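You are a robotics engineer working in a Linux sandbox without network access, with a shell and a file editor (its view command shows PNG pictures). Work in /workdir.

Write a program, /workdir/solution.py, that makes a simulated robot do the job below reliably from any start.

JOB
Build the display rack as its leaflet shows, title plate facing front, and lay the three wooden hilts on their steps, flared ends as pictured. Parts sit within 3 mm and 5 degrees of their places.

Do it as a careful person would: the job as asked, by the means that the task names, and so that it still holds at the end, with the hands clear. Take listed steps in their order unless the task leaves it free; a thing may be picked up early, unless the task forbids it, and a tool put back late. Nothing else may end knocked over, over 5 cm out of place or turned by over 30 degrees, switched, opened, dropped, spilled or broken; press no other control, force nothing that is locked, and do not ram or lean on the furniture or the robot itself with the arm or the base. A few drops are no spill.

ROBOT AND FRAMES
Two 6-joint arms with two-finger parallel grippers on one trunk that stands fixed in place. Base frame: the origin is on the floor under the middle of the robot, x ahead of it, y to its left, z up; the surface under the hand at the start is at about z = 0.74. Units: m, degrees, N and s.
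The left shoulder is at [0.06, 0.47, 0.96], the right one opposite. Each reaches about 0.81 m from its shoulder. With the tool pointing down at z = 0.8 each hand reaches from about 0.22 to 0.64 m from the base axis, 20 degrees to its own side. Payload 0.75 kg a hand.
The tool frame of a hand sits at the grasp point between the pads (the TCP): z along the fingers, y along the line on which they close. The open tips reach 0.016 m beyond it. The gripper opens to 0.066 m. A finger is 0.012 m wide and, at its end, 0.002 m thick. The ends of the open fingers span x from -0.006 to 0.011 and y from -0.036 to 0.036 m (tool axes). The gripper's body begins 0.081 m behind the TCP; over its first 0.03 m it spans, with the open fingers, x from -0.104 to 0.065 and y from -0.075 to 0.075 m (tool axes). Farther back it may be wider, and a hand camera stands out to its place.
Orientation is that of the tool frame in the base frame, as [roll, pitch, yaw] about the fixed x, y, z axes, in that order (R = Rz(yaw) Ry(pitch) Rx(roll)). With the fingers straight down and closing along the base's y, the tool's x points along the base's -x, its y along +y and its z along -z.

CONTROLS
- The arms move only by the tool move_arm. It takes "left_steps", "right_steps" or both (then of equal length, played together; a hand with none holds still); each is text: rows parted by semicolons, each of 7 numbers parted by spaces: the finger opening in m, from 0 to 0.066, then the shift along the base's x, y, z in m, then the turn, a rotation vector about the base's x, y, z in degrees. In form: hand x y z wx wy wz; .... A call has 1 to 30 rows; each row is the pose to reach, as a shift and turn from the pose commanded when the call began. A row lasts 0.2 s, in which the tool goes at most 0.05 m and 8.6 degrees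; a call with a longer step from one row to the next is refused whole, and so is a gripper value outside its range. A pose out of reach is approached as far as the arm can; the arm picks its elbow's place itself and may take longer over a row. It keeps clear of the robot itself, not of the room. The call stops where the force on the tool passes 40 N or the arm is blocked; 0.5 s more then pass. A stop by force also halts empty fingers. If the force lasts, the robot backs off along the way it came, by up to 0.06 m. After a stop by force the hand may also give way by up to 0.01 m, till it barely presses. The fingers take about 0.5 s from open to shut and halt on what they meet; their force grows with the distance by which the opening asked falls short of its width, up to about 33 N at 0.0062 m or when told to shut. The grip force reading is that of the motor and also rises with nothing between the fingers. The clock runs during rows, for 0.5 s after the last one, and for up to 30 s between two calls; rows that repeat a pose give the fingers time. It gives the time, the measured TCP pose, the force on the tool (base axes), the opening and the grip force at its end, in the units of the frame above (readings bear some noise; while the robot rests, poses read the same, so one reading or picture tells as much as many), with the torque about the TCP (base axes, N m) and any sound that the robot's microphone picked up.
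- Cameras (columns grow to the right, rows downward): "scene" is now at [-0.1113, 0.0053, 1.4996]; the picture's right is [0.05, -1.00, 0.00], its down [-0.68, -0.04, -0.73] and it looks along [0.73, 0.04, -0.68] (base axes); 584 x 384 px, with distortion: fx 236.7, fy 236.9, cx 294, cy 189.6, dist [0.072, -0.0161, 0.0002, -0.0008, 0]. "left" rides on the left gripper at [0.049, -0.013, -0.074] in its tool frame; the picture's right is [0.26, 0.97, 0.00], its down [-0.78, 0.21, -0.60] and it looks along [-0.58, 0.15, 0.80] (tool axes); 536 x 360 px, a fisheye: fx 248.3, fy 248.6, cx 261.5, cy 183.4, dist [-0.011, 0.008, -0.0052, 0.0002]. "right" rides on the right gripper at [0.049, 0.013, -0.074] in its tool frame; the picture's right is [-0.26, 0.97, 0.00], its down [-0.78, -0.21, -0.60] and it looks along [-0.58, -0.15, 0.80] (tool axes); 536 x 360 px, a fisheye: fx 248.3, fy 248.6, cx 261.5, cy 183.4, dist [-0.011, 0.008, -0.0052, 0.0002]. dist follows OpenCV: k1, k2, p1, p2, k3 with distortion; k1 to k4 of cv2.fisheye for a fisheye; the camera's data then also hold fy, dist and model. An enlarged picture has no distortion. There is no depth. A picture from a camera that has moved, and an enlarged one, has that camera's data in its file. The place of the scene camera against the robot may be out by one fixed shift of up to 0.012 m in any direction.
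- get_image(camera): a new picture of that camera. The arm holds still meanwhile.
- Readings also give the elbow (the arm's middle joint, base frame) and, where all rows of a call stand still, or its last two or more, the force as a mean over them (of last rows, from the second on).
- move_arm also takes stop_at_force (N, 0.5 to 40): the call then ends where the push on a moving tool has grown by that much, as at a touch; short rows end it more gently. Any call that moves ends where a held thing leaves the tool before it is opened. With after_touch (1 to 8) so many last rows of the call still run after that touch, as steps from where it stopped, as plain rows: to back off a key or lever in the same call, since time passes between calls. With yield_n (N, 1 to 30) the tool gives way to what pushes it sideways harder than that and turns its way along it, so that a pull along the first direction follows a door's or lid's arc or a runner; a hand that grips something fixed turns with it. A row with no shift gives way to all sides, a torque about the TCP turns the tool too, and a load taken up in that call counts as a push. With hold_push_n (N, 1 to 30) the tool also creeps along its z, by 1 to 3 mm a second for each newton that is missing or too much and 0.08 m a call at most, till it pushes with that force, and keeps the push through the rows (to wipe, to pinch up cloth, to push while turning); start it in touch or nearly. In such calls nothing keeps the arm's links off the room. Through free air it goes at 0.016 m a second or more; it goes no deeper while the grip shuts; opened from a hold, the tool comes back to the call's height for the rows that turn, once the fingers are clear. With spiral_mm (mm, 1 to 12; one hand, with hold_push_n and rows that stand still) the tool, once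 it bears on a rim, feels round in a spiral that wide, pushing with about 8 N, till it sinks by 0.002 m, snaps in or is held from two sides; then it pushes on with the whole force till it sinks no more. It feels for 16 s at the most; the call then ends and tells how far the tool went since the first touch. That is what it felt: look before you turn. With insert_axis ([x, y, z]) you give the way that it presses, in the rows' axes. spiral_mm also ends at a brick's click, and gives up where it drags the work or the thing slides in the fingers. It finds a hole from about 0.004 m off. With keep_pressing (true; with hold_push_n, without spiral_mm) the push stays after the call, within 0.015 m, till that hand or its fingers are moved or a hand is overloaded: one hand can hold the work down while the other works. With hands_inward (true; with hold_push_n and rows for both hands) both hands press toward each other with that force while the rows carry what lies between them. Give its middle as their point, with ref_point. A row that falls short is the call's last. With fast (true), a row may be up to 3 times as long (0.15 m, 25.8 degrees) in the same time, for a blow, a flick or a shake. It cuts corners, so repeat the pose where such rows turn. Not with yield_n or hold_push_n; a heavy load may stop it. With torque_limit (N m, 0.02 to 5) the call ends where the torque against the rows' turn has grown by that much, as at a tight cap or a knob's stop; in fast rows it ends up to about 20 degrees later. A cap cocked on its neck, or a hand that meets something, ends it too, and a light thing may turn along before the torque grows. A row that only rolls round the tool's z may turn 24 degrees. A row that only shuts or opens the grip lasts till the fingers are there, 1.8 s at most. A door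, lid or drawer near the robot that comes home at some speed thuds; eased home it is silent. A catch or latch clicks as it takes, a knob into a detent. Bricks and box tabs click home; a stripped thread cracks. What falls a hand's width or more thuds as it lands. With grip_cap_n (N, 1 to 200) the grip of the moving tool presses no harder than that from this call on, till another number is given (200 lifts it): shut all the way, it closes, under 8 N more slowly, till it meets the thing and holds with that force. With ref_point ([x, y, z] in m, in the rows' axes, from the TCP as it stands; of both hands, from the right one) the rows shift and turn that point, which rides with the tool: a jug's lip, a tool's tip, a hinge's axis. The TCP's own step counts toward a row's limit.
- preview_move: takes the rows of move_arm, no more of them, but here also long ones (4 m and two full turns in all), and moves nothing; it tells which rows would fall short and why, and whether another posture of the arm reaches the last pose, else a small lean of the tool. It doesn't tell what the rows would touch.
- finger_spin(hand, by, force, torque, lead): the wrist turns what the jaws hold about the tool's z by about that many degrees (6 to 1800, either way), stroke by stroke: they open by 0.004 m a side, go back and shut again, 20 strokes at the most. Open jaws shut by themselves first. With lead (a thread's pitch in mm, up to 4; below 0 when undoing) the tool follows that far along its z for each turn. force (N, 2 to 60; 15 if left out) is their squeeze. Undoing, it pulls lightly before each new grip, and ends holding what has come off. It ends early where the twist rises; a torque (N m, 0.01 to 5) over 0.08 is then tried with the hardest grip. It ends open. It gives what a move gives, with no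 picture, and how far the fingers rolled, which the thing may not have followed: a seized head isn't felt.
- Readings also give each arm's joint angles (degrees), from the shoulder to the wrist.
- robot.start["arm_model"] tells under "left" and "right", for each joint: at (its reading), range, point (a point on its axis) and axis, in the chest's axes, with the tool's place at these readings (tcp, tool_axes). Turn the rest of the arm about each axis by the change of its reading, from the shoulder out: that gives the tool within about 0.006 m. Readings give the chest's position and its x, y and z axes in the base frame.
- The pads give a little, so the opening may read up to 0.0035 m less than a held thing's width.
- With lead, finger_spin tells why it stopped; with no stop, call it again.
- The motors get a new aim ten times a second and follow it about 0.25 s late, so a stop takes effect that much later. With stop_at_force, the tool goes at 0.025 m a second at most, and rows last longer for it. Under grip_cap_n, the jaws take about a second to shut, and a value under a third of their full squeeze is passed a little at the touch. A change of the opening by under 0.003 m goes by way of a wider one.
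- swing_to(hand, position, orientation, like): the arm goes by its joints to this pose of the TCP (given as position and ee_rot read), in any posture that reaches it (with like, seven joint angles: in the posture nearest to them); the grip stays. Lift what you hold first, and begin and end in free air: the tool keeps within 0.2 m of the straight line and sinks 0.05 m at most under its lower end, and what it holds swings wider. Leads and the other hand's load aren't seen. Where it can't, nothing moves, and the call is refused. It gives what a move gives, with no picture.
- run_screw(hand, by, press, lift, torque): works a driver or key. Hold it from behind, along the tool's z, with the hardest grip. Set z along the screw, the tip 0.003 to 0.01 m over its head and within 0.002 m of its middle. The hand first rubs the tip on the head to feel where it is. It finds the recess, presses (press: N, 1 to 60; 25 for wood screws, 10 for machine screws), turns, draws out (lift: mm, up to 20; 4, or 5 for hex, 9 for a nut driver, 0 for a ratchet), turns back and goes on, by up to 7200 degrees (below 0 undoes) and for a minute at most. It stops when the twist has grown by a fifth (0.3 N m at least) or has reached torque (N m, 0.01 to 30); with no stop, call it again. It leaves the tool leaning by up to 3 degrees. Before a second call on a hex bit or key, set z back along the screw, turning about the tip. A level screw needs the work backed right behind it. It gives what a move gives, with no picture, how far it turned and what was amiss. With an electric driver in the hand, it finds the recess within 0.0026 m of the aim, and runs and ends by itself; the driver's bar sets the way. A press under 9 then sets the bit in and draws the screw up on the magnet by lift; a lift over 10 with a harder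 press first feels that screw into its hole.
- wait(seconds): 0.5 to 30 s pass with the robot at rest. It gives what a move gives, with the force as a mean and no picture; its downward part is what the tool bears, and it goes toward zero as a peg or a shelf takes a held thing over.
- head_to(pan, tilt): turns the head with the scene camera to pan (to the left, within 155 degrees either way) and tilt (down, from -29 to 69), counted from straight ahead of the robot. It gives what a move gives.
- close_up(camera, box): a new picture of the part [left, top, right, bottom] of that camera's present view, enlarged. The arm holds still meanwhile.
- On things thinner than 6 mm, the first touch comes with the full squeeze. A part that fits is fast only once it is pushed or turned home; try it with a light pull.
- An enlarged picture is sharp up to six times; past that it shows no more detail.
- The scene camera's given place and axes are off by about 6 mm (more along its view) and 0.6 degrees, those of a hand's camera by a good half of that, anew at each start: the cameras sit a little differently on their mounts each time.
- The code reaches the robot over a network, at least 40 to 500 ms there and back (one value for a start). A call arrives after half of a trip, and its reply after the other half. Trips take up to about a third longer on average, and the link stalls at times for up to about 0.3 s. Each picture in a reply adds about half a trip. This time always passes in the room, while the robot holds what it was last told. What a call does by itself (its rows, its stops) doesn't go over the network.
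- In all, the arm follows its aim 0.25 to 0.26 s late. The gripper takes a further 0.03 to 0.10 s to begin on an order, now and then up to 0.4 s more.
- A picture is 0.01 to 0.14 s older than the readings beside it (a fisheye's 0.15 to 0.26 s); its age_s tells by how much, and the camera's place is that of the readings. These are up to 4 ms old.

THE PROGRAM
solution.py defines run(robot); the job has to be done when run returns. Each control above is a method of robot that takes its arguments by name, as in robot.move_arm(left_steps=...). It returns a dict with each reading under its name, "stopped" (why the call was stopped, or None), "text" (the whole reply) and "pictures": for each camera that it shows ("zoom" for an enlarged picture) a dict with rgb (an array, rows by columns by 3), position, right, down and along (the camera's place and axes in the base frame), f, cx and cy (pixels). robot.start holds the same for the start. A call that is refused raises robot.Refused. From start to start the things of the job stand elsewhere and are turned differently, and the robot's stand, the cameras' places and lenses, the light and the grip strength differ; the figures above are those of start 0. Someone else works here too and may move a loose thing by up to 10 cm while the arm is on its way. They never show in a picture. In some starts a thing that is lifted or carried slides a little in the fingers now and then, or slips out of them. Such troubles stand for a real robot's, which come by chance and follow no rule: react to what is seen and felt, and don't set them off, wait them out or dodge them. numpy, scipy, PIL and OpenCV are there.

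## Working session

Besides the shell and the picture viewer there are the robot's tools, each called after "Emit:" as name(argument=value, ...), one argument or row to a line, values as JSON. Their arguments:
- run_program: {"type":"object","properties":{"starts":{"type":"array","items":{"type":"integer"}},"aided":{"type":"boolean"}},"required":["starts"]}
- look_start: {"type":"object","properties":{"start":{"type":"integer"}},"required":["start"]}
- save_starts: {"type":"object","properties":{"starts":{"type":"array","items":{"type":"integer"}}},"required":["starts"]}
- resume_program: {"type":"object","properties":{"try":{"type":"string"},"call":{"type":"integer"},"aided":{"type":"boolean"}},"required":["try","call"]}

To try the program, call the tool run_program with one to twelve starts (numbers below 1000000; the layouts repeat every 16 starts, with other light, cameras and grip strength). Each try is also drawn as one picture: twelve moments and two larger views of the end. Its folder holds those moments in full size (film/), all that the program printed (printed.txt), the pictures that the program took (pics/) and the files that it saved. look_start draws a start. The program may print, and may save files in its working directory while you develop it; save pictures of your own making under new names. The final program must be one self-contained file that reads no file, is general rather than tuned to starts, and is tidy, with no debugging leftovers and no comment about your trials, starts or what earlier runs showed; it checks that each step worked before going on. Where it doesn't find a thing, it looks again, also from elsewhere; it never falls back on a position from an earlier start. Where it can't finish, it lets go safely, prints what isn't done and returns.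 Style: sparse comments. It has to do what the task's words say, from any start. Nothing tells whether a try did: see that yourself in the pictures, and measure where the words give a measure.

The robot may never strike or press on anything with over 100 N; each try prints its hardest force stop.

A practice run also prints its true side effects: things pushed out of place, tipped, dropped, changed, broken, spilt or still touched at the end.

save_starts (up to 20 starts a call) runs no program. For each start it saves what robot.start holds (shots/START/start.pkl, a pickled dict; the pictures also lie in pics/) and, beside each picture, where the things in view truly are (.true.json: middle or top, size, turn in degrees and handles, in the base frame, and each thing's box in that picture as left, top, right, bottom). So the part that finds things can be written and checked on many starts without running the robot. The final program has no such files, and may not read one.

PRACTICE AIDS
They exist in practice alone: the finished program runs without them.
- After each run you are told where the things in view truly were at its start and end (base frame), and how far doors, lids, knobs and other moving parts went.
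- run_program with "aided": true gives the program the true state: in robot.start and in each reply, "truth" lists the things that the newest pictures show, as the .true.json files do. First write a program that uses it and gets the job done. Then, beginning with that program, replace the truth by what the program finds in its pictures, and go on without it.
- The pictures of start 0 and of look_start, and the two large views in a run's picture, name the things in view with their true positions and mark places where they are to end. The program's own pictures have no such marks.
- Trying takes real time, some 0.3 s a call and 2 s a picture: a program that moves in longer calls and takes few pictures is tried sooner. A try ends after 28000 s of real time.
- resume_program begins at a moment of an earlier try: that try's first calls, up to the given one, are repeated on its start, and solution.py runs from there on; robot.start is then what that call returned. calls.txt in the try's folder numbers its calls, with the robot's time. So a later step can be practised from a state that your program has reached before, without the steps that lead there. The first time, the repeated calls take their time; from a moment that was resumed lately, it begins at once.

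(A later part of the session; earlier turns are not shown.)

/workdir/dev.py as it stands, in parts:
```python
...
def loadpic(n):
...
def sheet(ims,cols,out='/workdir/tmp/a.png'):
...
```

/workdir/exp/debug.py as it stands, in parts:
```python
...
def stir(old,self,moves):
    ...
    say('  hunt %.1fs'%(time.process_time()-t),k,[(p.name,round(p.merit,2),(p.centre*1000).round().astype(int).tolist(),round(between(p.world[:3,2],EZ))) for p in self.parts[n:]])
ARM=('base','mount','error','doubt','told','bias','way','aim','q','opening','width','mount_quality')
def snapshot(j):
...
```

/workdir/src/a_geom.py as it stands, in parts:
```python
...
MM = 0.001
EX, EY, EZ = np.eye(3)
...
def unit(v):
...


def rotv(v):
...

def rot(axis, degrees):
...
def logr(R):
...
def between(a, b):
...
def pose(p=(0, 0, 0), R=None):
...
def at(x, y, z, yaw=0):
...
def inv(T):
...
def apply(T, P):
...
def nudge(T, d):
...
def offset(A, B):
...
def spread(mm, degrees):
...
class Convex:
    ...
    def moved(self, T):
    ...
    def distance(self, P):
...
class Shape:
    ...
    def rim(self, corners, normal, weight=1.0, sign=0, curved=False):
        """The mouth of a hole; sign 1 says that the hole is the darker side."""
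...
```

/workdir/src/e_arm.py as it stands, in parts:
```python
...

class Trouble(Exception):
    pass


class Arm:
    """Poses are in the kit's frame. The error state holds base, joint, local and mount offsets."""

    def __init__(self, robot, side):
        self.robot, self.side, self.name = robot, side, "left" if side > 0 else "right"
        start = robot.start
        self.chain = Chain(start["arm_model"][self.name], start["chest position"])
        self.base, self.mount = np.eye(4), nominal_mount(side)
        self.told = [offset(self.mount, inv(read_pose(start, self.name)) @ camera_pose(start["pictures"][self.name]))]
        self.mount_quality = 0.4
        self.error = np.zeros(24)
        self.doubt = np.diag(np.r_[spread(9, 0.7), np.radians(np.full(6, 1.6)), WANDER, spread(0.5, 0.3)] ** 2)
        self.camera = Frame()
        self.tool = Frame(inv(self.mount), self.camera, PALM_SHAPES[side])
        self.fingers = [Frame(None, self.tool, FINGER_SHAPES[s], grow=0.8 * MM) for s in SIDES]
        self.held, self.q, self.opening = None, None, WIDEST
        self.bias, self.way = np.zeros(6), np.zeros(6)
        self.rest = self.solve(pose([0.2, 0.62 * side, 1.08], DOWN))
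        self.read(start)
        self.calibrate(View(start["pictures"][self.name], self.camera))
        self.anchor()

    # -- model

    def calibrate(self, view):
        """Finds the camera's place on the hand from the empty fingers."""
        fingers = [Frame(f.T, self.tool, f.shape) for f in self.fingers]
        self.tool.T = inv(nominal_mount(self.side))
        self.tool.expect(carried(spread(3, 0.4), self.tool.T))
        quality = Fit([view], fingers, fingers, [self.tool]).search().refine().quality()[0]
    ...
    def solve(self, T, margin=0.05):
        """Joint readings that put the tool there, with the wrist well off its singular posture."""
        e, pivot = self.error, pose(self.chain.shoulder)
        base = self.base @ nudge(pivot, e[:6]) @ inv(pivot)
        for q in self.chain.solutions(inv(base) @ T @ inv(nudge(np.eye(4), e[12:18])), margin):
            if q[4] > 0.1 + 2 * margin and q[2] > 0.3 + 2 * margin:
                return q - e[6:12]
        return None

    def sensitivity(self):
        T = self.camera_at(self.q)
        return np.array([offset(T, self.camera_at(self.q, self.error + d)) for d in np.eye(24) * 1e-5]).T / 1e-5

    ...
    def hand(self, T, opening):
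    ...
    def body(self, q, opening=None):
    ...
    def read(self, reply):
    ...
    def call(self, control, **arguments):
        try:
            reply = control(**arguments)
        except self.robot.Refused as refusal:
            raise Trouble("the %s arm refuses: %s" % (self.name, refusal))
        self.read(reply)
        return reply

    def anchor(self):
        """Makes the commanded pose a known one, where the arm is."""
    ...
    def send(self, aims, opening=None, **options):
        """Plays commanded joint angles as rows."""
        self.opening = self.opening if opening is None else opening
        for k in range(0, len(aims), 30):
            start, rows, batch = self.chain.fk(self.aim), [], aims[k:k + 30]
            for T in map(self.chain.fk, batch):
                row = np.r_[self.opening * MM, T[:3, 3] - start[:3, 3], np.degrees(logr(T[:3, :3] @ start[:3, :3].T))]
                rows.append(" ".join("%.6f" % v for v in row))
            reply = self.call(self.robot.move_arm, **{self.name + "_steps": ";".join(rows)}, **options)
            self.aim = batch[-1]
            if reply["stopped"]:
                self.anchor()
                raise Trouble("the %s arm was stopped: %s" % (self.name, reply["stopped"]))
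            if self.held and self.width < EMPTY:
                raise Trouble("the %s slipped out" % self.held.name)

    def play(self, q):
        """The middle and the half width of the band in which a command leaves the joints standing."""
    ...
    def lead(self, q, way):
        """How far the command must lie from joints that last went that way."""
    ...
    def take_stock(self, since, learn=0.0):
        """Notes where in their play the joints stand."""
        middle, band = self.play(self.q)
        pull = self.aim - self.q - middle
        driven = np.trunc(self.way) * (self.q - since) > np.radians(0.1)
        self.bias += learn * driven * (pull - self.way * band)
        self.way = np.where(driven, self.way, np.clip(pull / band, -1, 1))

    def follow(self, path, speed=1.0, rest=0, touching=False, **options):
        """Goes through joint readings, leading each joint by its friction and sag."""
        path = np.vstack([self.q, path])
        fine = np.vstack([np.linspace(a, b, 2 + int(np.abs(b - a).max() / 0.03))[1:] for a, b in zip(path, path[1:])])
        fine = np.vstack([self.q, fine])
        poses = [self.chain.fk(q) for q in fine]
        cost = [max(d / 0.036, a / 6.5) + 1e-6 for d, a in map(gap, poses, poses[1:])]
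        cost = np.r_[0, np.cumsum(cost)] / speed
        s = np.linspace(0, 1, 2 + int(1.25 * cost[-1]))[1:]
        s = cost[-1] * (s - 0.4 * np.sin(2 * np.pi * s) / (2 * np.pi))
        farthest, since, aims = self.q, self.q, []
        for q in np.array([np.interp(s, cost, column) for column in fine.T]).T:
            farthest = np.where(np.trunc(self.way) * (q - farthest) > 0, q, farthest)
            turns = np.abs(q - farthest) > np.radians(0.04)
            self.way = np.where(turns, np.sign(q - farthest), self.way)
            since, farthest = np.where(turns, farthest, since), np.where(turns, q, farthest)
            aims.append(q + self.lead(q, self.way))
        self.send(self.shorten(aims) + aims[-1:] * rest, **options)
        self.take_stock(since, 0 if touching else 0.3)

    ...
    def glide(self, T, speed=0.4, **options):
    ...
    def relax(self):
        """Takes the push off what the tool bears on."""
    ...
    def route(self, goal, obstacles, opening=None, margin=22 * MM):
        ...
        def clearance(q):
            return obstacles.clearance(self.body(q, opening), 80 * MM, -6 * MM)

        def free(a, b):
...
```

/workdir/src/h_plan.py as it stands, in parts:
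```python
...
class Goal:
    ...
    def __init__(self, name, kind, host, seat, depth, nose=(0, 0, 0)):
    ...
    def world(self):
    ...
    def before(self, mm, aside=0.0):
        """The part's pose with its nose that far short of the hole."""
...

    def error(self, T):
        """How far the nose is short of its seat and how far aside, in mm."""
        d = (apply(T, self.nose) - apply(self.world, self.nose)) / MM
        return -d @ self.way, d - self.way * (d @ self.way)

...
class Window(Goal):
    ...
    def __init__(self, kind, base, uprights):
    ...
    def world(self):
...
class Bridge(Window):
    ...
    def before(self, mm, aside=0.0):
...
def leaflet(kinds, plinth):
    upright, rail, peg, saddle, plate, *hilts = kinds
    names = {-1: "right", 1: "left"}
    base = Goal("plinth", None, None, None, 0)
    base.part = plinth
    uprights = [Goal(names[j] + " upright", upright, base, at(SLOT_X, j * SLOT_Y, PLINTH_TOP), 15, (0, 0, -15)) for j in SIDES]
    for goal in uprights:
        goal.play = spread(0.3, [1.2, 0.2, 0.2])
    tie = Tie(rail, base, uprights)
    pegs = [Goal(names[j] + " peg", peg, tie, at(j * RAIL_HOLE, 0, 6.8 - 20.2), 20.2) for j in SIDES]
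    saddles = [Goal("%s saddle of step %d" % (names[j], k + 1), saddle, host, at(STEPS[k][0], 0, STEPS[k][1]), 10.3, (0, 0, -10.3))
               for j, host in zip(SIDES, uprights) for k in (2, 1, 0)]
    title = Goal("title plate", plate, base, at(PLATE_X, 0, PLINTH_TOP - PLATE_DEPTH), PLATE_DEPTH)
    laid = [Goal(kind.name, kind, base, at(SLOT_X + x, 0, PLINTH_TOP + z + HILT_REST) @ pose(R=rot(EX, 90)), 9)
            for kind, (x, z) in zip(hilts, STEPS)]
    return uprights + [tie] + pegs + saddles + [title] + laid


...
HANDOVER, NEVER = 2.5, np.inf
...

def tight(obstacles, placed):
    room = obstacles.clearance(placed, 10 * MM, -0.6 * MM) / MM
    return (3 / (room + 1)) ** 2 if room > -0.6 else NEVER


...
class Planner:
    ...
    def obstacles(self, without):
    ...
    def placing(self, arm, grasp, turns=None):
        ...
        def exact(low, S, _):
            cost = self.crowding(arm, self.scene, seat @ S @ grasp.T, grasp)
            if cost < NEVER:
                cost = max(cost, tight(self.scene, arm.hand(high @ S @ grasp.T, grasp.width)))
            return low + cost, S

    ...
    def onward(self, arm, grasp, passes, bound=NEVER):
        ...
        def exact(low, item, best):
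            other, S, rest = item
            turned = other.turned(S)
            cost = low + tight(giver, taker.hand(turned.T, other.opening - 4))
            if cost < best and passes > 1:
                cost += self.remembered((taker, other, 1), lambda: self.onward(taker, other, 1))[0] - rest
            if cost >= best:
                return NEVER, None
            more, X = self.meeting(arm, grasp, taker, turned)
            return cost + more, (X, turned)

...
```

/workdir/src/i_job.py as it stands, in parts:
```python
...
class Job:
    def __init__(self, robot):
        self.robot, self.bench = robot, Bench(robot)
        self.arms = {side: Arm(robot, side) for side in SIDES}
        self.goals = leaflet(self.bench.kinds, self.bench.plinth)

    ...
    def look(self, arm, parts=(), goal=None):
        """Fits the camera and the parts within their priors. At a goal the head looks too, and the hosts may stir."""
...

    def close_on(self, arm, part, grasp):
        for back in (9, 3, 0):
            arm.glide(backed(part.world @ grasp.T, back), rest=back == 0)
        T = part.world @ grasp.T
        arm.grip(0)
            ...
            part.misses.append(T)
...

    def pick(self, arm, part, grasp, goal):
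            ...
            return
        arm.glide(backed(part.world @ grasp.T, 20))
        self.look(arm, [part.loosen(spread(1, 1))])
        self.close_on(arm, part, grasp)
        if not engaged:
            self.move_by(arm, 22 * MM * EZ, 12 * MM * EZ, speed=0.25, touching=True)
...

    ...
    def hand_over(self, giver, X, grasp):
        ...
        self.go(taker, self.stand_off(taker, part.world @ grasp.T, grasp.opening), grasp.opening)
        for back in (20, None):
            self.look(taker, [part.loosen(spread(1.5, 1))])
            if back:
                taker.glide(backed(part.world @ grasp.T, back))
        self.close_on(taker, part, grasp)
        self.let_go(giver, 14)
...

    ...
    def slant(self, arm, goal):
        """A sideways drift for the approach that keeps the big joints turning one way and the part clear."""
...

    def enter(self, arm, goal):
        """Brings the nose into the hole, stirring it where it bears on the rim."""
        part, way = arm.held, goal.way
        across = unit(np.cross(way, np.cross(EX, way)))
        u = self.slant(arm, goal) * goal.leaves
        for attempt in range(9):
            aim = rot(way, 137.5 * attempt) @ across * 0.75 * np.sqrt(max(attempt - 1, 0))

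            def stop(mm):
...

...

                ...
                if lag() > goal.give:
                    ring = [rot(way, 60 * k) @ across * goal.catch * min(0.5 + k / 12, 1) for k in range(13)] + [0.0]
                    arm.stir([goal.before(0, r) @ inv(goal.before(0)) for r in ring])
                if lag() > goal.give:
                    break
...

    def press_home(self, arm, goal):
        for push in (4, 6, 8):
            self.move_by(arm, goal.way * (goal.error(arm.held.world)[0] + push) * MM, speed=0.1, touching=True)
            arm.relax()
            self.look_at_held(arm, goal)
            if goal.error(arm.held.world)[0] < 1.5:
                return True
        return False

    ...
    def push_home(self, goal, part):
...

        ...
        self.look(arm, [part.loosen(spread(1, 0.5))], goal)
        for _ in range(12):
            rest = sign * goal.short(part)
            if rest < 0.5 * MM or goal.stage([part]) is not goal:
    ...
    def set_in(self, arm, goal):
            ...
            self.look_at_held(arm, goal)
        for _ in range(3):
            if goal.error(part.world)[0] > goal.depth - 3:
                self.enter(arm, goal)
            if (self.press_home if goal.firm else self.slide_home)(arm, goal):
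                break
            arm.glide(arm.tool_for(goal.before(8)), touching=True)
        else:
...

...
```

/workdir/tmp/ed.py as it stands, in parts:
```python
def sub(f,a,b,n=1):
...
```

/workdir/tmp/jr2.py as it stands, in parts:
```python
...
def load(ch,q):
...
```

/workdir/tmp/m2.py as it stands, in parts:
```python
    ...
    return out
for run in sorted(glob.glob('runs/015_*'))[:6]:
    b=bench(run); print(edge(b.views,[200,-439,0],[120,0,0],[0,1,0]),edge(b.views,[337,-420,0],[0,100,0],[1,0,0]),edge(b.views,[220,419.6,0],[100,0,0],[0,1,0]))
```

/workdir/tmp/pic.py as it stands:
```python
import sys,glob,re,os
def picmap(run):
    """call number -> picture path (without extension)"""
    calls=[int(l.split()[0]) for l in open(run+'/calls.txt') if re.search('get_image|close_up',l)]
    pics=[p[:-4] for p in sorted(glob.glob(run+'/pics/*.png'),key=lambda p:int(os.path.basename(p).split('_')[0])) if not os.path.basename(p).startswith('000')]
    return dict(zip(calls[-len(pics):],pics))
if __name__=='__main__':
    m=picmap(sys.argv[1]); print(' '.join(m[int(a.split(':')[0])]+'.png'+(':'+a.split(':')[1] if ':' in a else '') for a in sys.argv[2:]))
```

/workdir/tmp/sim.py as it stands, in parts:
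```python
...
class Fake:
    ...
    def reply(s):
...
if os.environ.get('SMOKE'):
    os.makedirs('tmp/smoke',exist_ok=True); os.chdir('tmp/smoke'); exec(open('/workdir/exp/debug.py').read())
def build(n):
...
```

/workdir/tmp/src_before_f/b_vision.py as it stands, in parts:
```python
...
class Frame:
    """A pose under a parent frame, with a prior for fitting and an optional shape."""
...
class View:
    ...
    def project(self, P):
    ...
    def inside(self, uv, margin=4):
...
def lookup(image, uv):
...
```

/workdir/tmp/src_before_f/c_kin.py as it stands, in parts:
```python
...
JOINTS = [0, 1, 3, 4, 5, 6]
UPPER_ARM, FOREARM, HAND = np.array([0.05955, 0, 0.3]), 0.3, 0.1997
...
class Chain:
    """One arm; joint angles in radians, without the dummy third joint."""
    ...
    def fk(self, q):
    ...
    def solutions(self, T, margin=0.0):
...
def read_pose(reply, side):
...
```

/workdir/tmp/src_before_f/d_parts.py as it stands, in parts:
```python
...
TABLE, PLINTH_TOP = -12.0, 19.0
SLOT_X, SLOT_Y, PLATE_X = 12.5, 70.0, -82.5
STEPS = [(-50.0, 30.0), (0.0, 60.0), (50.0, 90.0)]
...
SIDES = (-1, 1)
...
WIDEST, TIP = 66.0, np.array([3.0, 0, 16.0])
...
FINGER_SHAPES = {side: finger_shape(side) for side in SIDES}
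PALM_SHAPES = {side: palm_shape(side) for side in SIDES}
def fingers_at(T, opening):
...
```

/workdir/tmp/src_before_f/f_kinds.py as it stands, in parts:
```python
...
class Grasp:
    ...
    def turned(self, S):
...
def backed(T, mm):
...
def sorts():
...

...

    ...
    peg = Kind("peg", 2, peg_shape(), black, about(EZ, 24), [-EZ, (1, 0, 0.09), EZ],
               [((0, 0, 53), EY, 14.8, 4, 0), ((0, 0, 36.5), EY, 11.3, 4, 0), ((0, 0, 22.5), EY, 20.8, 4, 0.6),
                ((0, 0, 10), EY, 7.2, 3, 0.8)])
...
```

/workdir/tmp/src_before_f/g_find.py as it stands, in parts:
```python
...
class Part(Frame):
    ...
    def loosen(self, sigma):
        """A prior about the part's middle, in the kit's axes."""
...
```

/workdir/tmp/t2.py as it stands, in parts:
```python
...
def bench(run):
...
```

```bash
cd /workdir; cat > tmp/g.py <<'E'
import sys,pickle,numpy as np,re,glob
np.set_printoptions(precision=1,suppress=True,linewidth=200)
for run,a,b,g in (('023_start34',526,548,'left'),('023_start29',222,236,'left'),('023_start34',42,58,'left')):
    L=pickle.load(open('runs/'+run+'/log.pkl','rb'))
    for n,name,k,o in L:
        if a<=n<=b and g+'_position' in o: print(n,[x[:-6] for x in k if 'steps' in x],len(k.get('left_steps',k.get('right_steps','')).split(';')),'t %.1f'%o['time'],np.array(o[g+'_position'])*1000,np.array(o[g+'_joint angles']),np.array(o[g+'_contact_force']))
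    print()
E
./py tmp/g.py | cut -c1-210
```

```text
527 ['left'] 19 t 997.8 [378.2   8.4 896.2] [ 40.8  36.9   0.   79.9  55.4  59.3 110. ] [-5.9  5.5  2.2]
529 ['right'] 28 t 1005.4 [378.8   7.4 896.4] [ 40.8  37.    0.   79.7  55.5  59.3 110. ] [-4.5  5.4  1. ]
531 ['right'] 4 t 1008.1 [380.8   9.9 891.7] [ 40.6  37.4   0.   79.6  55.   59.3 110.4] [-1.6  5.4 -2.5]
533 ['right'] 3 t 1011.1 [388.3  17.8 884.8] [ 39.6  37.8   0.   79.8  54.3  59.  110.7] [ 1.2  5.1 -6.3]
534 ['right'] 2 t 1012.2 [390.3  20.7 881.6] [ 39.3  38.    0.   80.   53.9  59.  110.7] [ 1.3  6.8 -7.3]
535 ['right'] 3 t 1013.5 [391.9  23.8 878.6] [ 39.   38.2   0.   80.2  53.6  58.9 110.8] [ 0.6  8.3 -7.5]
536 ['right'] 2 t 1014.8 [389.5  22.  878.6] [ 39.3  38.2   0.   80.2  53.8  59.1 110.8] [ 0.4  6.5 -6.4]
537 ['right'] 2 t 1016.2 [376.7   8.7 883.5] [ 40.9  38.2   0.   80.   55.5  59.1 110.6] [-0.5  1.6 -3.6]
538 ['right'] 4 t 1017.7 [376.8   8.1 884.2] [ 40.9  38.1   0.   79.9  55.6  59.1 110.6] [ 0.   0.9 -2.1]
539 ['right'] 27 t 1024.5 [377.6   7.3 886.4] [ 40.9  38.    0.   79.7  55.6  59.  110.6] [ 0.2 -0.2 -1.5]
540 ['left'] 1 t 1025.9 [377.8   6.1 900.6] [ 40.5  36.7   0.   80.7  58.6  59.2 107.8] [ 7.6 -7.8 -2.9]
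542 ['right'] 27 t 1033.6 [378.1   6.9 901.6] [ 40.3  36.5   0.   81.   59.   59.3 107.6] [ 4.7 -5.1 -2.1]
544 ['right'] 4 t 1036.4 [386.4  17.5 897.2] [ 39.1  36.5   0.   81.4  57.9  59.3 107.6] [ 3.8  1.9 -6.1]
546 ['right'] 2 t 1039.1 [389.7  20.8 895.8] [ 38.7  36.5   0.   81.5  57.6  59.3 107.6] [ 2.3  4.4 -5.8]
547 ['right'] 2 t 1040.2 [389.   23.2 893.4] [ 38.6  36.5   0.   81.8  57.1  59.4 107.6] [ 0.4  6.9 -6.6]
548 ['right'] 2 t 1041.2 [390.6  24.9 893. ] [ 38.3  36.5   0.   81.8  57.   59.5 107.6] [ 0.4  7.7 -5.5]

222 ['left'] 30 t 409.4 [373.9  92.8 905.1] [36.4 27.2  0.  89.3 40.8 64.  78.8] [-6.3  6.   0. ]
223 ['left'] 13 t 412.6 [395.2  11.8 917.3] [ 38.2  35.    0.   83.3  65.5  57.4 107.5] [ 1.6 -1.1  2.8]
225 ['right'] 26 t 420.5 [394.5  11.7 914.5] [ 38.2  35.2   0.   83.5  65.6  57.3 107.4] [ 1.7 -1.   2.3]
227 ['right'] 4 t 423.1 [394.2  11.7 914. ] [ 38.2  35.2   0.   83.5  65.7  57.3 107.4] [1.9 0.1 2.2]
229 ['right'] 2 t 425.5 [393.8  11.8 913.5] [ 38.3  35.2   0.   83.5  65.7  57.3 107.4] [1.5 0.3 2.2]
230 ['right'] 1 t 426.3 [393.8  11.8 913.4] [ 38.3  35.2   0.   83.6  65.7  57.3 107.4] [ 1.8 -0.4  1.4]
231 ['right'] 2 t 427.2 [393.7  11.8 913.3] [ 38.3  35.2   0.   83.6  65.7  57.3 107.4] [-0.2 -0.2  1.7]
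232 ['right'] 2 t 428.4 [394.1  12.  913. ] [ 38.2  35.2   0.   83.6  65.7  57.2 107.3] [0.2 0.3 1.5]
233 ['left'] 1 t 429.2 [394.1  12.  913.2] [ 38.2  35.2   0.   83.6  65.7  57.2 107.3] [ 1.3 -0.6 -2.1]
234 ['left'] 2 t 430.4 [394.3  11.3 914.4] [ 38.2  35.2   0.   83.6  66.1  57.2 107.3] [ 1.4 -2.2 -1.5]
235 ['left'] 4 t 431.7 [408.5  45.5 942.5] [ 33.9  31.    0.   85.5  64.4  61.3 107.4] [ 6.9 -4.7 -3.2]
236 ['left'] 27 t 438.2 [ 198.8  621.3 1078.7] [-47.3 -29.2   0.  114.   -0.1  94.9 -47.3] [3.3 2.5 2.8]

42 ['left'] 30 t 133.7 [370.5  18.2 947.4] [ 49.4  27.    0.   77.2  20.4  57.6 117.7] [-6.8  7.1 -2.3]
43 ['left'] 4 t 135.1 [380.    8.3 934.8] [ 48.1  30.1   0.   75.3  24.9  56.4 125.7] [-6.1  6.6 -1.5]
45 ['right'] 26 t 143.0 [381.3   7.6 935.3] [ 48.1  30.2   0.   75.1  24.9  56.4 125.7] [-3.1  4.4 -0.9]
47 ['right'] 6 t 146.5 [381.7   7.5 935.4] [ 48.   30.3   0.   75.   24.9  56.4 125.7] [-2.6  3.8 -1.3]
49 ['right'] 1 t 148.8 [381.8   7.5 935.5] [ 48.   30.3   0.   75.   24.9  56.3 125.8] [-3.4  3.5 -0.5]
50 ['right'] 1 t 149.7 [381.9   7.5 935.5] [ 48.   30.3   0.   75.   24.9  56.3 125.8] [-2.6  3.2 -0.7]
51 ['right'] 2 t 150.8 [382.    7.5 935.5] [ 48.   30.3   0.   74.9  24.9  56.3 125.8] [-1.8  3.2 -0.8]
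52 ['right'] 2 t 152.1 [381.1   6.7 935.5] [ 48.1  30.3   0.   74.9  25.   56.4 125.8] [-3.3  3.8 -0.3]
53 ['left'] 1 t 152.9 [381.    6.8 935.4] [ 48.1  30.3   0.   74.9  25.   56.5 125.8] [-0.5 -0.3 -3.4]
54 ['left'] 2 t 154.2 [381.5   6.3 935.8] [ 48.1  30.3   0.   74.9  25.1  56.3 125.8] [ 1.1 -0.3  0.3]
55 ['left'] 4 t 155.7 [383.9  25.9 977.8] [ 46.2  25.4   0.   75.   24.9  60.8 125.7] [-0.3 -0.7 -3.7]
56 ['left'] 28 t 162.4 [ 199.8  618.6 1079.3] [-46.8 -29.6   0.  114.1   0.1  95.  -46.9] [3.7 2.9 3.2]
58 ['right'] 18 t 168.7 [ 199.   618.1 1078.7] [-46.9 -29.7   0.  114.3   0.   95.  -47. ] [3.  2.5 1.7]
```

```bash
cd /workdir; cat > tmp/g.py <<'E'
from dev import *
L={n:o for n,name,k,o in pickle.load(open('runs/023_start34/log.pkl','rb'))}
for n in (529,531,533,535,542,544,546):
    A,B=read_pose(L[n],'left'),read_pose(L[n],'right'); out=[]
    ha=[(T,s) for T,sh in fingers_at(A,15)+[(A,PALM_SHAPES[1])] for s in sh.solids]; hb=[(T,s) for T,sh in fingers_at(B,30)+[(B,PALM_SHAPES[-1])] for s in sh.solids]
    for i,(T,s) in enumerate(ha):
        for j,(U,t) in enumerate(hb):
            a,b=s.moved(T),t.moved(U); out.append((round(min(a.distance(b.skin).min(),b.distance(a.skin).min())*1000,1),i,j))
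    print(n,sorted(out)[:4],between(A[:3,2],B[:3,2]), apply(inv(A),apply(B,[0.049,0.013,-0.074]))*1000)
E
./py tmp/g.py; ls runs/023_start34/film; grep -n "^52[89]\|^53[0-3]" runs/023_start34/calls.txt | cut -c1-100
```

```text
529 [(np.float64(44.9), 2, 0), (np.float64(44.9), 2, 2), (np.float64(45.3), 0, 0), (np.float64(45.3), 0, 2)] 83.370694384623 [148.42  -4.39 -38.93]
531 [(np.float64(21.7), 2, 0), (np.float64(21.7), 2, 2), (np.float64(22.1), 0, 2), (np.float64(32.0), 0, 0)] 85.30577569732803 [120.78  -2.62 -32.61]
533 [(np.float64(21.7), 2, 0), (np.float64(21.7), 2, 2), (np.float64(22.2), 0, 2), (np.float64(31.6), 0, 0)] 87.18943219698873 [121.92  -2.59 -29.51]
535 [(np.float64(19.9), 2, 0), (np.float64(19.9), 2, 2), (np.float64(20.5), 0, 2), (np.float64(30.0), 0, 0)] 86.9893596765263 [118.55  -3.18 -23.96]
542 [(np.float64(34.8), 0, 2), (np.float64(35.0), 2, 0), (np.float64(35.0), 2, 2), (np.float64(36.1), 0, 0)] 85.17337688941168 [132.46  -3.67 -13.85]
544 [(np.float64(21.8), 0, 2), (np.float64(22.2), 2, 2), (np.float64(22.9), 2, 0), (np.float64(39.8), 0, 0)] 88.95392667497755 [119.59   0.07 -10.71]
546 [(np.float64(21.7), 0, 2), (np.float64(21.8), 2, 2), (np.float64(23.4), 2, 0), (np.float64(40.3), 0, 0)] 90.35762069474514 [120.13   2.5   -8.86]
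00_0s.png
01_54s.png
02_83s.png
03_135s.png
04_172s.png
05_247s.png
06_313s.png
07_451s.png
08_562s.png
09_791s.png
10_933s.png
11_1067s.png
528:528 997.9 s get_image
529:529 1005.4 s move_arm
530:530 1005.6 s get_image
531:531 1008.1 s move_arm
532:532 1008.3 s get_image
533:533 1011.1 s move_arm
```

```bash
cd /workdir; cat > tmp/g.py <<'E'
from dev import *
import subprocess
S=pickle.load(open('runs/023_start34/states.pkl','rb')); Tt=S[526]['arms'][-1][1]; ims=[]
for c in (530,532):
    f=subprocess.check_output(['./py','tmp/pic.py','runs/023_start34',str(c)]).decode().split()[0]
    v=View(loadpic(f[:-4]),Frame()); im=cv2.resize((255*(v.rgb/255.)**0.6).astype(np.uint8)[...,::-1],None,fx=4,fy=4,interpolation=cv2.INTER_CUBIC)
    for y in (-15,0,15):
        for z in range(16,70,10):
            u=v.project(apply(Tt,np.array([3,y,z])*MM))*4+1.5; cv2.circle(im,tuple(u.astype(int).tolist()),3,(0,0,255) if y else (0,255,255),-1)
    ims.append(im[0:700,700:1400])
sheet(ims,2)
E
rm -f tmp/a.png; ./py tmp/g.py
```

```text
(no output)
```

View /workdir/tmp/a.png

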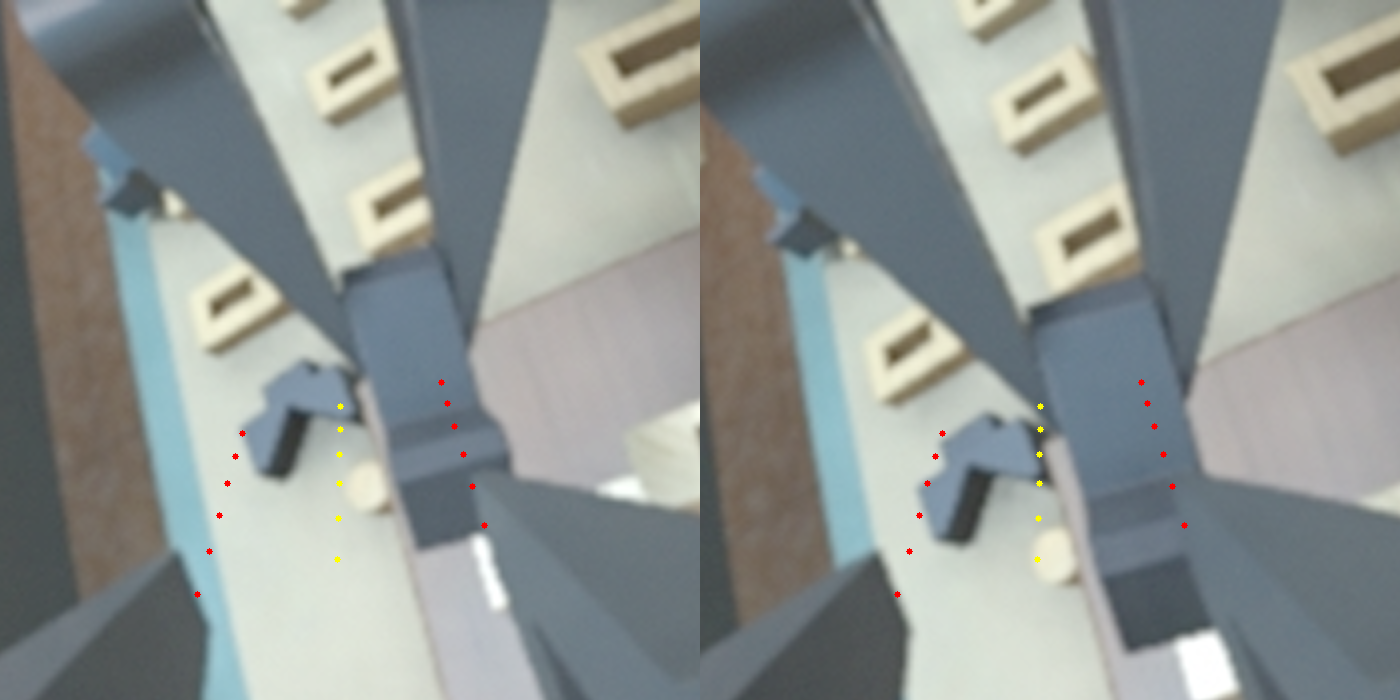

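```bash
cd /workdir; cat > tmp/g.py <<'E'
from dev import *
run='runs/023_start34'
S=pickle.load(open(run+'/states.pkl','rb')); L=pickle.load(open(run+'/log.pkl','rb')); st=S['start']
for side,name in ((-1,'right'),(1,'left')):
    ch=Chain(st['arm_model'][name],st['chest position']); d=S[526]['arms'][side][0]; A=ch.fk(d['aim']); print(name,'bias',np.degrees(d['bias']))
    for n,c,k,o in L:
        if 526<n<552 and name+'_steps' in k:
            r=np.array(k[name+'_steps'].split(';')[-1].split(),float); A=pose(A[:3,3]+r[1:4],rotv(np.radians(r[4:]))@A[:3,:3])
            q=np.radians(np.array(o[name+'_joint angles'])[JOINTS]); aim=min(ch.solutions(A,-0.1),key=lambda a:np.abs(a-q).sum())
            print(n,'aim-q',np.degrees(aim-q),'tool err',offset(read_pose(o,name),A)[:3]*1000,np.array(o[name+'_contact_force']).round())
for n in sorted(k for k in S if k!='start'):
    print(n,[np.degrees(S[n]['arms'][s][0]['bias']).round(1).tolist() for s in (1,-1)])
E
./py tmp/g.py
```

```text
right bias [ 2.17  2.41 -1.8   3.19 -2.66  0.94]
529 aim-q [ 0.05  4.26 -3.26  6.99 -0.66 -3.88] tool err [18.25  9.32 15.21] [-7. -5.  1.]
531 aim-q [ 0.47  5.19 -3.15  7.13 -0.22 -4.98] tool err [10.32  8.37 24.93] [ 2. -2.  6.]
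533 aim-q [ 0.63  5.92 -4.03  6.94  0.36 -4.8 ] tool err [ 8.14  9.75 27.16] [-6. -8.  9.]
534 aim-q [ 1.69  6.34 -4.29  6.53  0.39 -4.28] tool err [ 5.91  3.8  35.79] [-2. -9. 11.]
535 aim-q [ 1.85  6.09 -4.15  6.63  0.31 -4.45] tool err [ 7.61  1.95 35.59] [ -4. -13.  10.]
536 aim-q [ 2.25  5.69 -4.15  6.93  0.21 -4.45] tool err [11.73 -2.28 36.07] [ -4. -11.   8.]
537 aim-q [-0.05  5.09 -4.15  7.13  0.61 -4.45] tool err [12.23 11.66 18.46] [-3. -3.  4.]
538 aim-q [-0.2   3.01 -2.74  6.73  0.21 -4.52] tool err [17.9   6.65  7.61] [ 6.  5. -2.]
539 aim-q [ 7.95 -3.1   4.46 -5.14 -3.25  7.28] tool err [-3.33 16.86 16.03] [ 3. -3.  3.]
542 aim-q [ 0.12  4.16 -2.59  7.26 -0.99 -3.84] tool err [17.45  8.67 16.45] [-6. -4.  0.]
544 aim-q [ 0.43  5.05 -2.75  6.93 -0.47 -4.79] tool err [ 8.78 11.06 23.35] [-4. -8.  8.]
546 aim-q [ 1.55  5.5  -2.7   7.68  0.09 -5.56] tool err [ 6.67  2.   32.95] [ 2. -7.  9.]
547 aim-q [ 2.59  6.09 -3.16  7.56  0.39 -5.43] tool err [ 5.73 -3.73 41.41] [  1. -10.  10.]
548 aim-q [ 2.76  5.82 -3.5   7.31  0.21 -4.76] tool err [ 8.77 -4.3  40.1 ] [ 1. -9.  9.]
549 aim-q [ 3.36  5.42 -3.7   7.41  0.71 -4.46] tool err [ 13.02 -11.86  40.73] [ 5. -8.  6.]
550 aim-q [ 2.56  5.42 -3.7   7.41  0.61 -4.56] tool err [12.65 -5.55 35.72] [ 3. -9.  5.]
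551 aim-q [-0.17  3.4  -2.67  7.17  0.24 -4.33] tool err [18.2   7.68  9.39] [ 7.  5. -3.]
left bias [-0.05  0.1   0.09 -0.08 -0.22  0.09]
527 aim-q [ 0.21 -0.44 -1.19  0.6  -0.01  0.8 ] tool err [12.94  1.63 -4.3 ] [-6.  6.  2.]
540 aim-q [-0.48 -2.04 -0.14  0.47  0.33 -0.13] tool err [ 15.38   3.9  -14.97] [ 8. -8. -3.]
28 [[-0.2, 0.1, 0.1, 0.1, -0.1, -0.2], [0.0, 0.0, 0.1, 0.1, -0.1, 0.0]]
40 [[0.0, 0.1, -0.2, 0.4, -0.1, -0.4], [0.0, 0.0, 0.1, 0.1, -0.1, 0.0]]
57 [[-0.0, 0.2, -0.3, 0.3, 0.0, -0.2], [0.0, 0.0, 0.1, -0.2, -0.0, 0.1]]
123 [[-0.0, 0.2, -0.3, 0.3, 0.0, -0.2], [0.0, -0.2, 0.3, -0.2, -0.1, -0.0]]
143 [[-0.0, 0.2, -0.3, 0.3, 0.0, -0.2], [0.0, -0.2, 0.3, -0.1, -0.2, 0.1]]
155 [[0.0, 0.0, -0.1, 0.4, 0.0, -0.3], [0.0, -0.2, 0.2, -0.0, -0.1, -0.0]]
170 [[-0.1, 0.0, -0.1, 0.1, -0.0, -0.3], [-0.1, -0.0, 0.1, -0.4, 0.1, 0.1]]
185 [[-0.1, 0.1, -0.1, -0.2, -0.1, 0.2], [-0.1, -0.1, 0.0, -0.3, 0.1, -0.0]]
204 [[-0.1, -0.3, 0.6, -0.0, -0.4, 0.3], [-0.1, -0.1, 0.0, -0.3, 0.1, -0.0]]
217 [[-0.1, -0.1, 0.4, 0.0, -0.2, 0.2], [0.0, -0.0, 0.2, -0.1, -0.2, -0.0]]
259 [[-0.1, -0.1, 0.4, 0.0, -0.2, 0.2], [-0.0, -0.1, 0.1, -0.1, -0.2, 0.1]]
269 [[-0.1, -0.1, 0.4, 0.0, -0.2, 0.2], [-0.0, -0.1, 0.1, 0.0, -0.1, 0.0]]
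286 [[-0.1, -0.1, 0.4, 0.0, -0.2, 0.2], [-0.0, -0.1, 0.1, 0.0, -0.1, 0.0]]
344 [[-0.1, -0.1, 0.4, 0.0, -0.2, 0.2], [0.0, -0.1, 0.2, -0.1, -0.2, 0.2]]
357 [[-0.2, -0.2, 0.3, -0.2, -0.1, -0.1], [-0.0, -0.1, 0.1, -0.1, -0.1, -0.0]]
373 [[0.0, -0.0, 0.1, -0.0, -0.1, 0.0], [0.1, -0.0, 0.2, 0.3, -0.2, -0.3]]
436 [[0.0, -0.0, 0.1, -0.0, -0.1, 0.0], [0.1, 0.4, 0.2, -0.8, -0.3, 0.1]]
449 [[0.0, -0.0, 0.1, -0.0, -0.1, 0.0], [0.1, 0.2, 0.4, -0.3, -0.2, -0.0]]
461 [[-0.0, 0.1, 0.2, 0.2, -0.2, 0.1], [-0.1, 0.1, 0.4, -0.1, -0.3, -0.1]]
490 [[-0.0, 0.1, -0.1, -0.3, 0.1, 0.3], [-0.1, 0.1, 0.4, -0.1, -0.3, -0.1]]
502 [[-0.1, 0.1, 0.0, -0.2, 0.0, -0.0], [-0.0, 1.3, -1.9, -4.5, -0.3, 4.4]]
513 [[-0.1, 0.1, 0.0, -0.2, 0.0, -0.0], [-0.9, 4.6, -5.0, 3.2, -2.3, -2.4]]
526 [[-0.0, 0.1, 0.1, -0.1, -0.2, 0.1], [2.2, 2.4, -1.8, 3.2, -2.7, 0.9]]
538 [[-0.1, 0.1, 0.0, -0.1, -0.2, 0.2], [1.0, 5.6, -2.8, 5.5, -1.5, -3.4]]
```

```bash
cd /workdir; cp -r src tmp/src_before_g; cat > tmp/e.py <<'E'
from ed import *
A,H,J,D='src/e_arm.py','src/h_plan.py','src/i_job.py','src/d_parts.py'
sub(A,'''

class Trouble(Exception):''','''HAND_POINTS = np.vstack([PALM_SHAPES[1].points, PALM_SHAPES[-1].points, FINGER_SHAPES[1].points + 0.02 * EY,
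                         FINGER_SHAPES[-1].points - 0.02 * EY, list(itertools.product((-0.04, 0.04), (-0.04, 0.04), [-HAND]))])


def trunk_room(T):
    """How much nearer to its trunk the robot lets a hand come, from this pose in the base frame."""
    x, y, z = apply(T, HAND_POINTS).T / MM
    r = np.hypot(x - 60, np.abs(y) - 470)
    beside, above = np.array([x - 171, x - 140, r - 101, r - 29]), z - np.array([[816], [875], [872], [991]])
    return (np.maximum(beside, above).min() - 24) * MM


class Trouble(Exception):''')
sub(A,'''    def __init__(self, robot, side):
        self.robot, self.side, self.name = robot, side, "left" if side > 0 else "right"
''','''    def __init__(self, robot, side, arms):
        self.robot, self.side, self.name, self.arms = robot, side, "left" if side > 0 else "right", arms
''')
sub(A,'''        self.read(start)
        self.calibrate(''','''        self.read(start)
        arms[side] = self
        self.calibrate(''')
sub(A,'''        for q in self.chain.solutions(inv(base) @ T @ inv(nudge(np.eye(4), e[12:18])), margin):
            if q[4] > 0.1 + 2 * margin and q[2] > 0.3 + 2 * margin:
                return q - e[6:12]
''','''        for q in self.chain.solutions(inv(base) @ T @ inv(nudge(np.eye(4), e[12:18])), margin):
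            if q[4] > 0.1 + 2 * margin and q[2] > 0.3 + 2 * margin:
                return q - e[6:12] if self.room(q - e[6:12]) > 0.5 * margin else None
''')
sub(A,'''    def sensitivity(self):''','''    def room(self, q):
        return trunk_room(self.chain.fk(q + self.play(q)[0]))

    def sensitivity(self):''')
E
./py - <<'E'
from dev import *
import time
st=pickle.load(open('shots/3/start.pkl','rb')); ch=Chain(st['arm_model']['left'],st['chest position'])
q=np.array([0.5,0.5,1.3,0.2,1,0.3]); T=ch.fk(q)
t=time.time()
for _ in range(1000): ch.solutions(T)
print(time.time()-t); t=time.time()
for _ in range(1000): ch.fk(q)
print(time.time()-t)
E
head -30 tmp/sc.py
```

```text
0.15857625007629395
0.10893368721008301
from dev import *
import re,collections
P=pickle.load(open('runs/024_start3/prev.pkl','rb'))
st=pickle.load(open('shots/3/start.pkl','rb')); ch=Chain(st['arm_model']['left'],st['chest position'])
free=[];hit=[];C=collections.Counter()
for qs,r in P:
    m=re.search(r'\(row (\d+): ([^;]*);',r['text']); k=int(m.group(1))-1 if m else 24
    why=m.group(2) if m else r['text'][:30]; C[why]+=1
    if 'REFUSED' in why: continue
    flip=np.flatnonzero(qs[:,4]<0.1); f=flip[0] if len(flip) else 24
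    free+=list(qs[max(0,min(k,f)-3):min(k,f)])
    if m and 'joint' not in why and k<f: hit.append((qs[k],why,qs[k-1]))
if __name__=='__main__':
  print(C)
  for q,why,_ in sorted(hit,key=lambda h:(h[1],h[0][2])):
    T,ax,pts=ch.links(q); H=np.vstack([apply(X,s.points) for X,s in fingers_at(T,30)+[(T,PALM_SHAPES[1])]]); low=H[np.argmin(H[:,0])]
    print(why[-12:],np.degrees(q).round().astype(int),'tcp',(T[:3,3]*1000).round().astype(int),'wrist',(pts[3]*1000).round().astype(int),'rear',(low*1000).round().astype(int))
```

```bash
cd /workdir; cat > tmp/e.py <<'E'
from ed import *
A,H,J,D='src/e_arm.py','src/h_plan.py','src/i_job.py','src/d_parts.py'
sub(A,'''

class Trouble(Exception):''','''HAND_POINTS = np.vstack([PALM_SHAPES[1].points, PALM_SHAPES[-1].points, FINGER_SHAPES[1].points + 0.02 * EY,
                         FINGER_SHAPES[-1].points - 0.02 * EY, [(x, y, -HAND) for x in (-0.04, 0.04) for y in (-0.04, 0.04)]])


class Trouble(Exception):''')
sub(A,'''    def __init__(self, robot, side):
        self.robot, self.side, self.name = robot, side, "left" if side > 0 else "right"
''','''    def __init__(self, robot, side, arms):
        self.robot, self.side, self.name, self.arms = robot, side, "left" if side > 0 else "right", arms
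        arms[side] = self
''')
sub(A,'''                return q - e[6:12]
        return None
''','''                return q - e[6:12] if self.room(q - e[6:12]) > 0.4 * margin else None
        return None

    def room(self, q):
        """How much nearer to its own trunk the robot would let the hand come."""
        x, y, z = apply(self.chain.fk(q), HAND_POINTS).T / MM
        r = np.hypot(x - 60, np.abs(y) - 470)
        beside, above = np.array([x - 171, x - 140, r - 101, r - 29]), z - np.array([[816], [875], [872], [991]])
        return (np.maximum(beside, above).min() - 26) * MM
''')
sub(A,'''            raise Trouble("the %s arm refuses: %s" % (self.name, refusal))
        self.read(reply)
''','''            self.astray = True
            raise Trouble("the %s arm refuses: %s" % (self.name, refusal))
        for arm in self.arms.values():
            arm.read(reply)
''')
sub(A,'''        self.way = np.zeros(6)
        self.aim = np.clip(self.q + self.lead(self.q, self.way), self.chain.low + 0.002, self.chain.high - 0.002)
        T = self.chain.fk(self.aim)
        turn = Rotation.from_matrix(T[:3, :3]).as_euler("xyz", degrees=True)
        self.call(self.robot.swing_to, hand=self.name, position=T[:3, 3].tolist(), orientation=turn.tolist(),
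                  like=np.degrees(np.insert(self.aim, 2, 0)).tolist())
''','''        self.way = np.zeros(6)
        for lift in (0, 0.005, 0.015, 0.03):
            q = self.q + self.lead(self.q, self.way) - [0, lift, 0, 0, 0, 0]
            self.aim = np.clip(q, self.chain.low + 0.002, self.chain.high - 0.002)
            T = self.chain.fk(self.aim)
            turn = Rotation.from_matrix(T[:3, :3]).as_euler("xyz", degrees=True)
            with contextlib.suppress(Trouble):
                self.call(self.robot.swing_to, hand=self.name, position=T[:3, 3].tolist(), orientation=turn.tolist(),
                          like=np.degrees(np.insert(self.aim, 2, 0)).tolist())
                self.astray = False
                return
        self.aim = self.q
''')
sub(A,'''            if reply["stopped"]:
                self.anchor()
                raise Trouble("the %s arm was stopped: %s" % (self.name, reply["stopped"]))
''','''            if reply["stopped"] or "out of reach" in reply["text"]:
                self.anchor()
                raise Trouble("the %s arm was stopped: %s" % (self.name, reply["stopped"] or "out of reach"))
''')
sub(A,'''        self.bias += learn * driven * (pull - self.way * band)
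''','''        self.bias = np.clip(self.bias + learn * driven * (pull - self.way * band), -0.012, 0.012)
''')
sub(A,'''        path = np.vstack([self.q, path])
''','''        if self.astray:
            self.anchor()
        path = np.vstack([self.q, path])
''')
sub(A,"self.held, self.q, self.opening = None, None, WIDEST","self.held, self.q, self.opening, self.astray = None, None, WIDEST, True")
sub(A,'''            return obstacles.clearance(self.body(q, opening), 80 * MM, -6 * MM)
''','''            return obstacles.clearance(self.body(q, opening), min(self.room(q) + 4 * MM, 80 * MM), -6 * MM)
''')
sub(J,'''        self.arms = {side: Arm(robot, side) for side in SIDES}
''','''        self.arms = {}
        for side in SIDES:
            Arm(robot, side, self.arms)
''')
# placing: the shut hand must clear the seat too
sub(H,'''                cost = max(cost, tight(self.scene, arm.hand(high @ S @ grasp.T, grasp.width)))
''','''                cost = max([cost] + [tight(self.scene, arm.hand(X @ S @ grasp.T, grasp.width)) for X in (seat, high)])
''')
sub('src/f_kinds.py','((0, 0, 22.5), EY, 20.8, 4, 0.6)','((0, 0, 22.5), EY, 20.8, 4, 1.5)')
sub(H,'''def tight(obstacles, placed):
    room = obstacles.clearance(placed, 10 * MM, -0.6 * MM) / MM
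    return (3 / (room + 1)) ** 2 if room > -0.6 else NEVER
''','''def tight(obstacles, placed, error=3):
    room = obstacles.clearance(placed, 10 * MM, -0.6 * MM) / MM
    return (error / (room + 1)) ** 2 if room > -0.6 else NEVER
''')
sub(H,"cost = low + tight(giver, taker.hand(turned.T, other.opening - 4))","cost = low + tight(giver, taker.hand(turned.T, other.opening - 4), 4.5)")
sub(D,"SLOT_X, SLOT_Y, PLATE_X = 12.5, 70.0, -82.5","SLOT_X, SLOT_Y, UPRIGHT_X, PLATE_X = 12.5, 70.0, 13.3, -82.5")
sub(H,"at(SLOT_X, j * SLOT_Y, PLINTH_TOP), 15","at(UPRIGHT_X, j * SLOT_Y, PLINTH_TOP), 15")
sub(H,"at(SLOT_X + x, 0,","at(UPRIGHT_X + x, 0,")
# approach along the line
sub(J,'''    def close_on(self, arm, part, grasp):
        for back in (9, 3, 0):
''','''    def approach(self, arm, part, grasp):
        """Gets onto the line of the grasp, goes nearer along it and looks again."""
        T = part.world @ grasp.T
        x, y, z = apply(inv(T), arm.tool.world[:3, 3]) / MM
        if np.hypot(x, y) > 4:
            arm.glide(backed(T, max(-z, 20)))
        arm.glide(backed(T, 20))
        self.look(arm, [part.loosen(spread(1, 1))])

    def close_on(self, arm, part, grasp):
        for back in (9, 3, 0):
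''')
sub(J,'''        arm.glide(backed(part.world @ grasp.T, 20))
        self.look(arm, [part.loosen(spread(1, 1))])
        self.close_on(arm, part, grasp)
''','''        self.approach(arm, part, grasp)
        self.close_on(arm, part, grasp)
''')
sub(J,'''        for back in (20, None):
            self.look(taker, [part.loosen(spread(1.5, 1))])
            if back:
                taker.glide(backed(part.world @ grasp.T, back))
''','''        self.look(taker, [part.loosen(spread(1, 1))])
        self.approach(taker, part, grasp)
''')
# stirring
sub(J,'''    def enter(self, arm, goal):
        """Brings the nose into the hole, stirring it where it bears on the rim."""
        part, way = arm.held, goal.way
        across = unit(np.cross(way, np.cross(EX, way)))
        u = self.slant(arm, goal) * goal.leaves
        for attempt in range(9):
            aim = rot(way, 137.5 * attempt) @ across * 0.75 * np.sqrt(max(attempt - 1, 0))
''','''    def stir(self, arm, goal):
        ring = [goal.across(60 * k) * goal.catch * min(0.5 + k / 12, 1) for k in range(13)] + [0.0]
        arm.stir([goal.before(0, r) @ inv(goal.before(0)) for r in ring])

    def enter(self, arm, goal, bias):
        """Brings the nose into the hole, stirring it where it bears on the rim."""
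        part, way = arm.held, goal.way
        u = self.slant(arm, goal) * goal.leaves
        for attempt in range(9):
            aim = bias + goal.across(137.5 * attempt) * 0.75 * np.sqrt(max(attempt - 1, 0))
''')
sub(J,'''                    ring = [rot(way, 60 * k) @ across * goal.catch * min(0.5 + k / 12, 1) for k in range(13)] + [0.0]
                    arm.stir([goal.before(0, r) @ inv(goal.before(0)) for r in ring])
''','''                    self.stir(arm, goal)
''')
sub(J,'''speed=0.1, touching=True)
            arm.relax()
''','''speed=0.1, touching=True)
            if push > 4:
                self.stir(arm, goal)
            arm.relax()
''')
sub(J,'''        for _ in range(3):
            if goal.error(part.world)[0] > goal.depth - 3:
                self.enter(arm, goal)
            if (self.press_home if goal.firm else self.slide_home)(arm, goal):
                break
''','''        bias = np.zeros(3)
        for _ in range(3):
            if goal.error(part.world)[0] > goal.depth - 3:
                self.enter(arm, goal, bias)
            if (self.press_home if goal.firm else self.slide_home)(arm, goal):
                break
            # A long tenon that leans has one end in its slot and the other on the rim.
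            lean = np.cross(goal.way, logr(part.world[:3, :3] @ goal.world[:3, :3].T))
            bias = bias + unit(lean) * (part.kind.radius > 0.04 and np.linalg.norm(lean) > 0.05)
''')
sub(H,'''    def error(self, T):''','''    def across(self, degrees):
        return rot(self.way, degrees) @ unit(np.cross(self.way, np.cross(EX, self.way)))

    def error(self, T):''')
sub(J,"for _ in range(12):\n            rest","for _ in range(18):\n            rest")
sub('exp/debug.py',"ARM=('base',","ARM=('astray','base',")
E
./py tmp/e.py; ./py - <<'E'
import numpy as np
print(np.cross([0,0,-1],[0,0.13,0]))
E
grep -n "anchor" src/*.py exp/debug.py | cut -c1-120
```

```text
[ 0.13 -0.    0.  ]
src/e_arm.py:41:        self.anchor()
src/e_arm.py:149:    def anchor(self):
src/e_arm.py:175:                self.anchor()
src/e_arm.py:204:            self.anchor()
exp/debug.py:143:        keep=Arm.anchor,Arm.calibrate; Arm.anchor=lambda s:None; Arm.calibrate=lambda s,v:None; robot.s
exp/debug.py:145:    if RESUME: Arm.anchor,Arm.calibrate=keep; restore(self,RESUME['state']); self.get_bearings=lambda:N
```

```bash
cd /workdir; cat > tmp/g.py <<'E'
import sys; sys.path.insert(0,'tmp')
from t2 import *
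ims=[]
for run in sorted(glob.glob('runs/015_*'),key=lambda r:int(r.split('start')[1])%16):
    n=int(run.split('start')[1]); b=bench(run)
    y,z=np.meshgrid(np.linspace(0.05,-0.05,300),np.linspace(0.04,-0.005,135)); P=np.dstack([0*y-0.154,y,z]); im=np.zeros(P.shape,np.float32)
    for v in b.views:
        uv=v.project(P); ok=v.inside(uv,1); im[ok]=lookup(v.rgb.astype(np.float32),uv[ok])
    im=np.ascontiguousarray(im.astype(np.uint8)[...,::-1]); cv2.putText(im,str(n%16),(2,14),0,0.5,(0,0,255)); ims.append(im)
sheet(ims,4)
E
rm -f tmp/a.png; ./py tmp/g.py; ls -d runs/015_*
```

```text
runs/015_start16
runs/015_start17
runs/015_start18
runs/015_start19
runs/015_start20
runs/015_start21
runs/015_start23
runs/015_start25
runs/015_start27
runs/015_start28
runs/015_start30
runs/015_start31Traceback (most recent call last):
  File "/workdir/tmp/g.py", line 8, in <module>
    uv=v.project(P); ok=v.inside(uv,1); im[ok]=lookup(v.rgb.astype(np.float32),uv[ok])
                                               ~~~~~~^^^^^^^^^^^^^^^^^^^^^^^^^^^^^^^^^
  File "b_vision.py", line 111, in lookup
cv2.error: OpenCV(4.12.0) /io/opencv/modules/imgproc/src/imgwarp.cpp:1703: error: (-215:Assertion failed) !_map1.empty() in function 'remap'
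```

View /workdir/tmp/a.png

```text
The path /workdir/tmp/a.png does not exist. Please provide a valid path.
```

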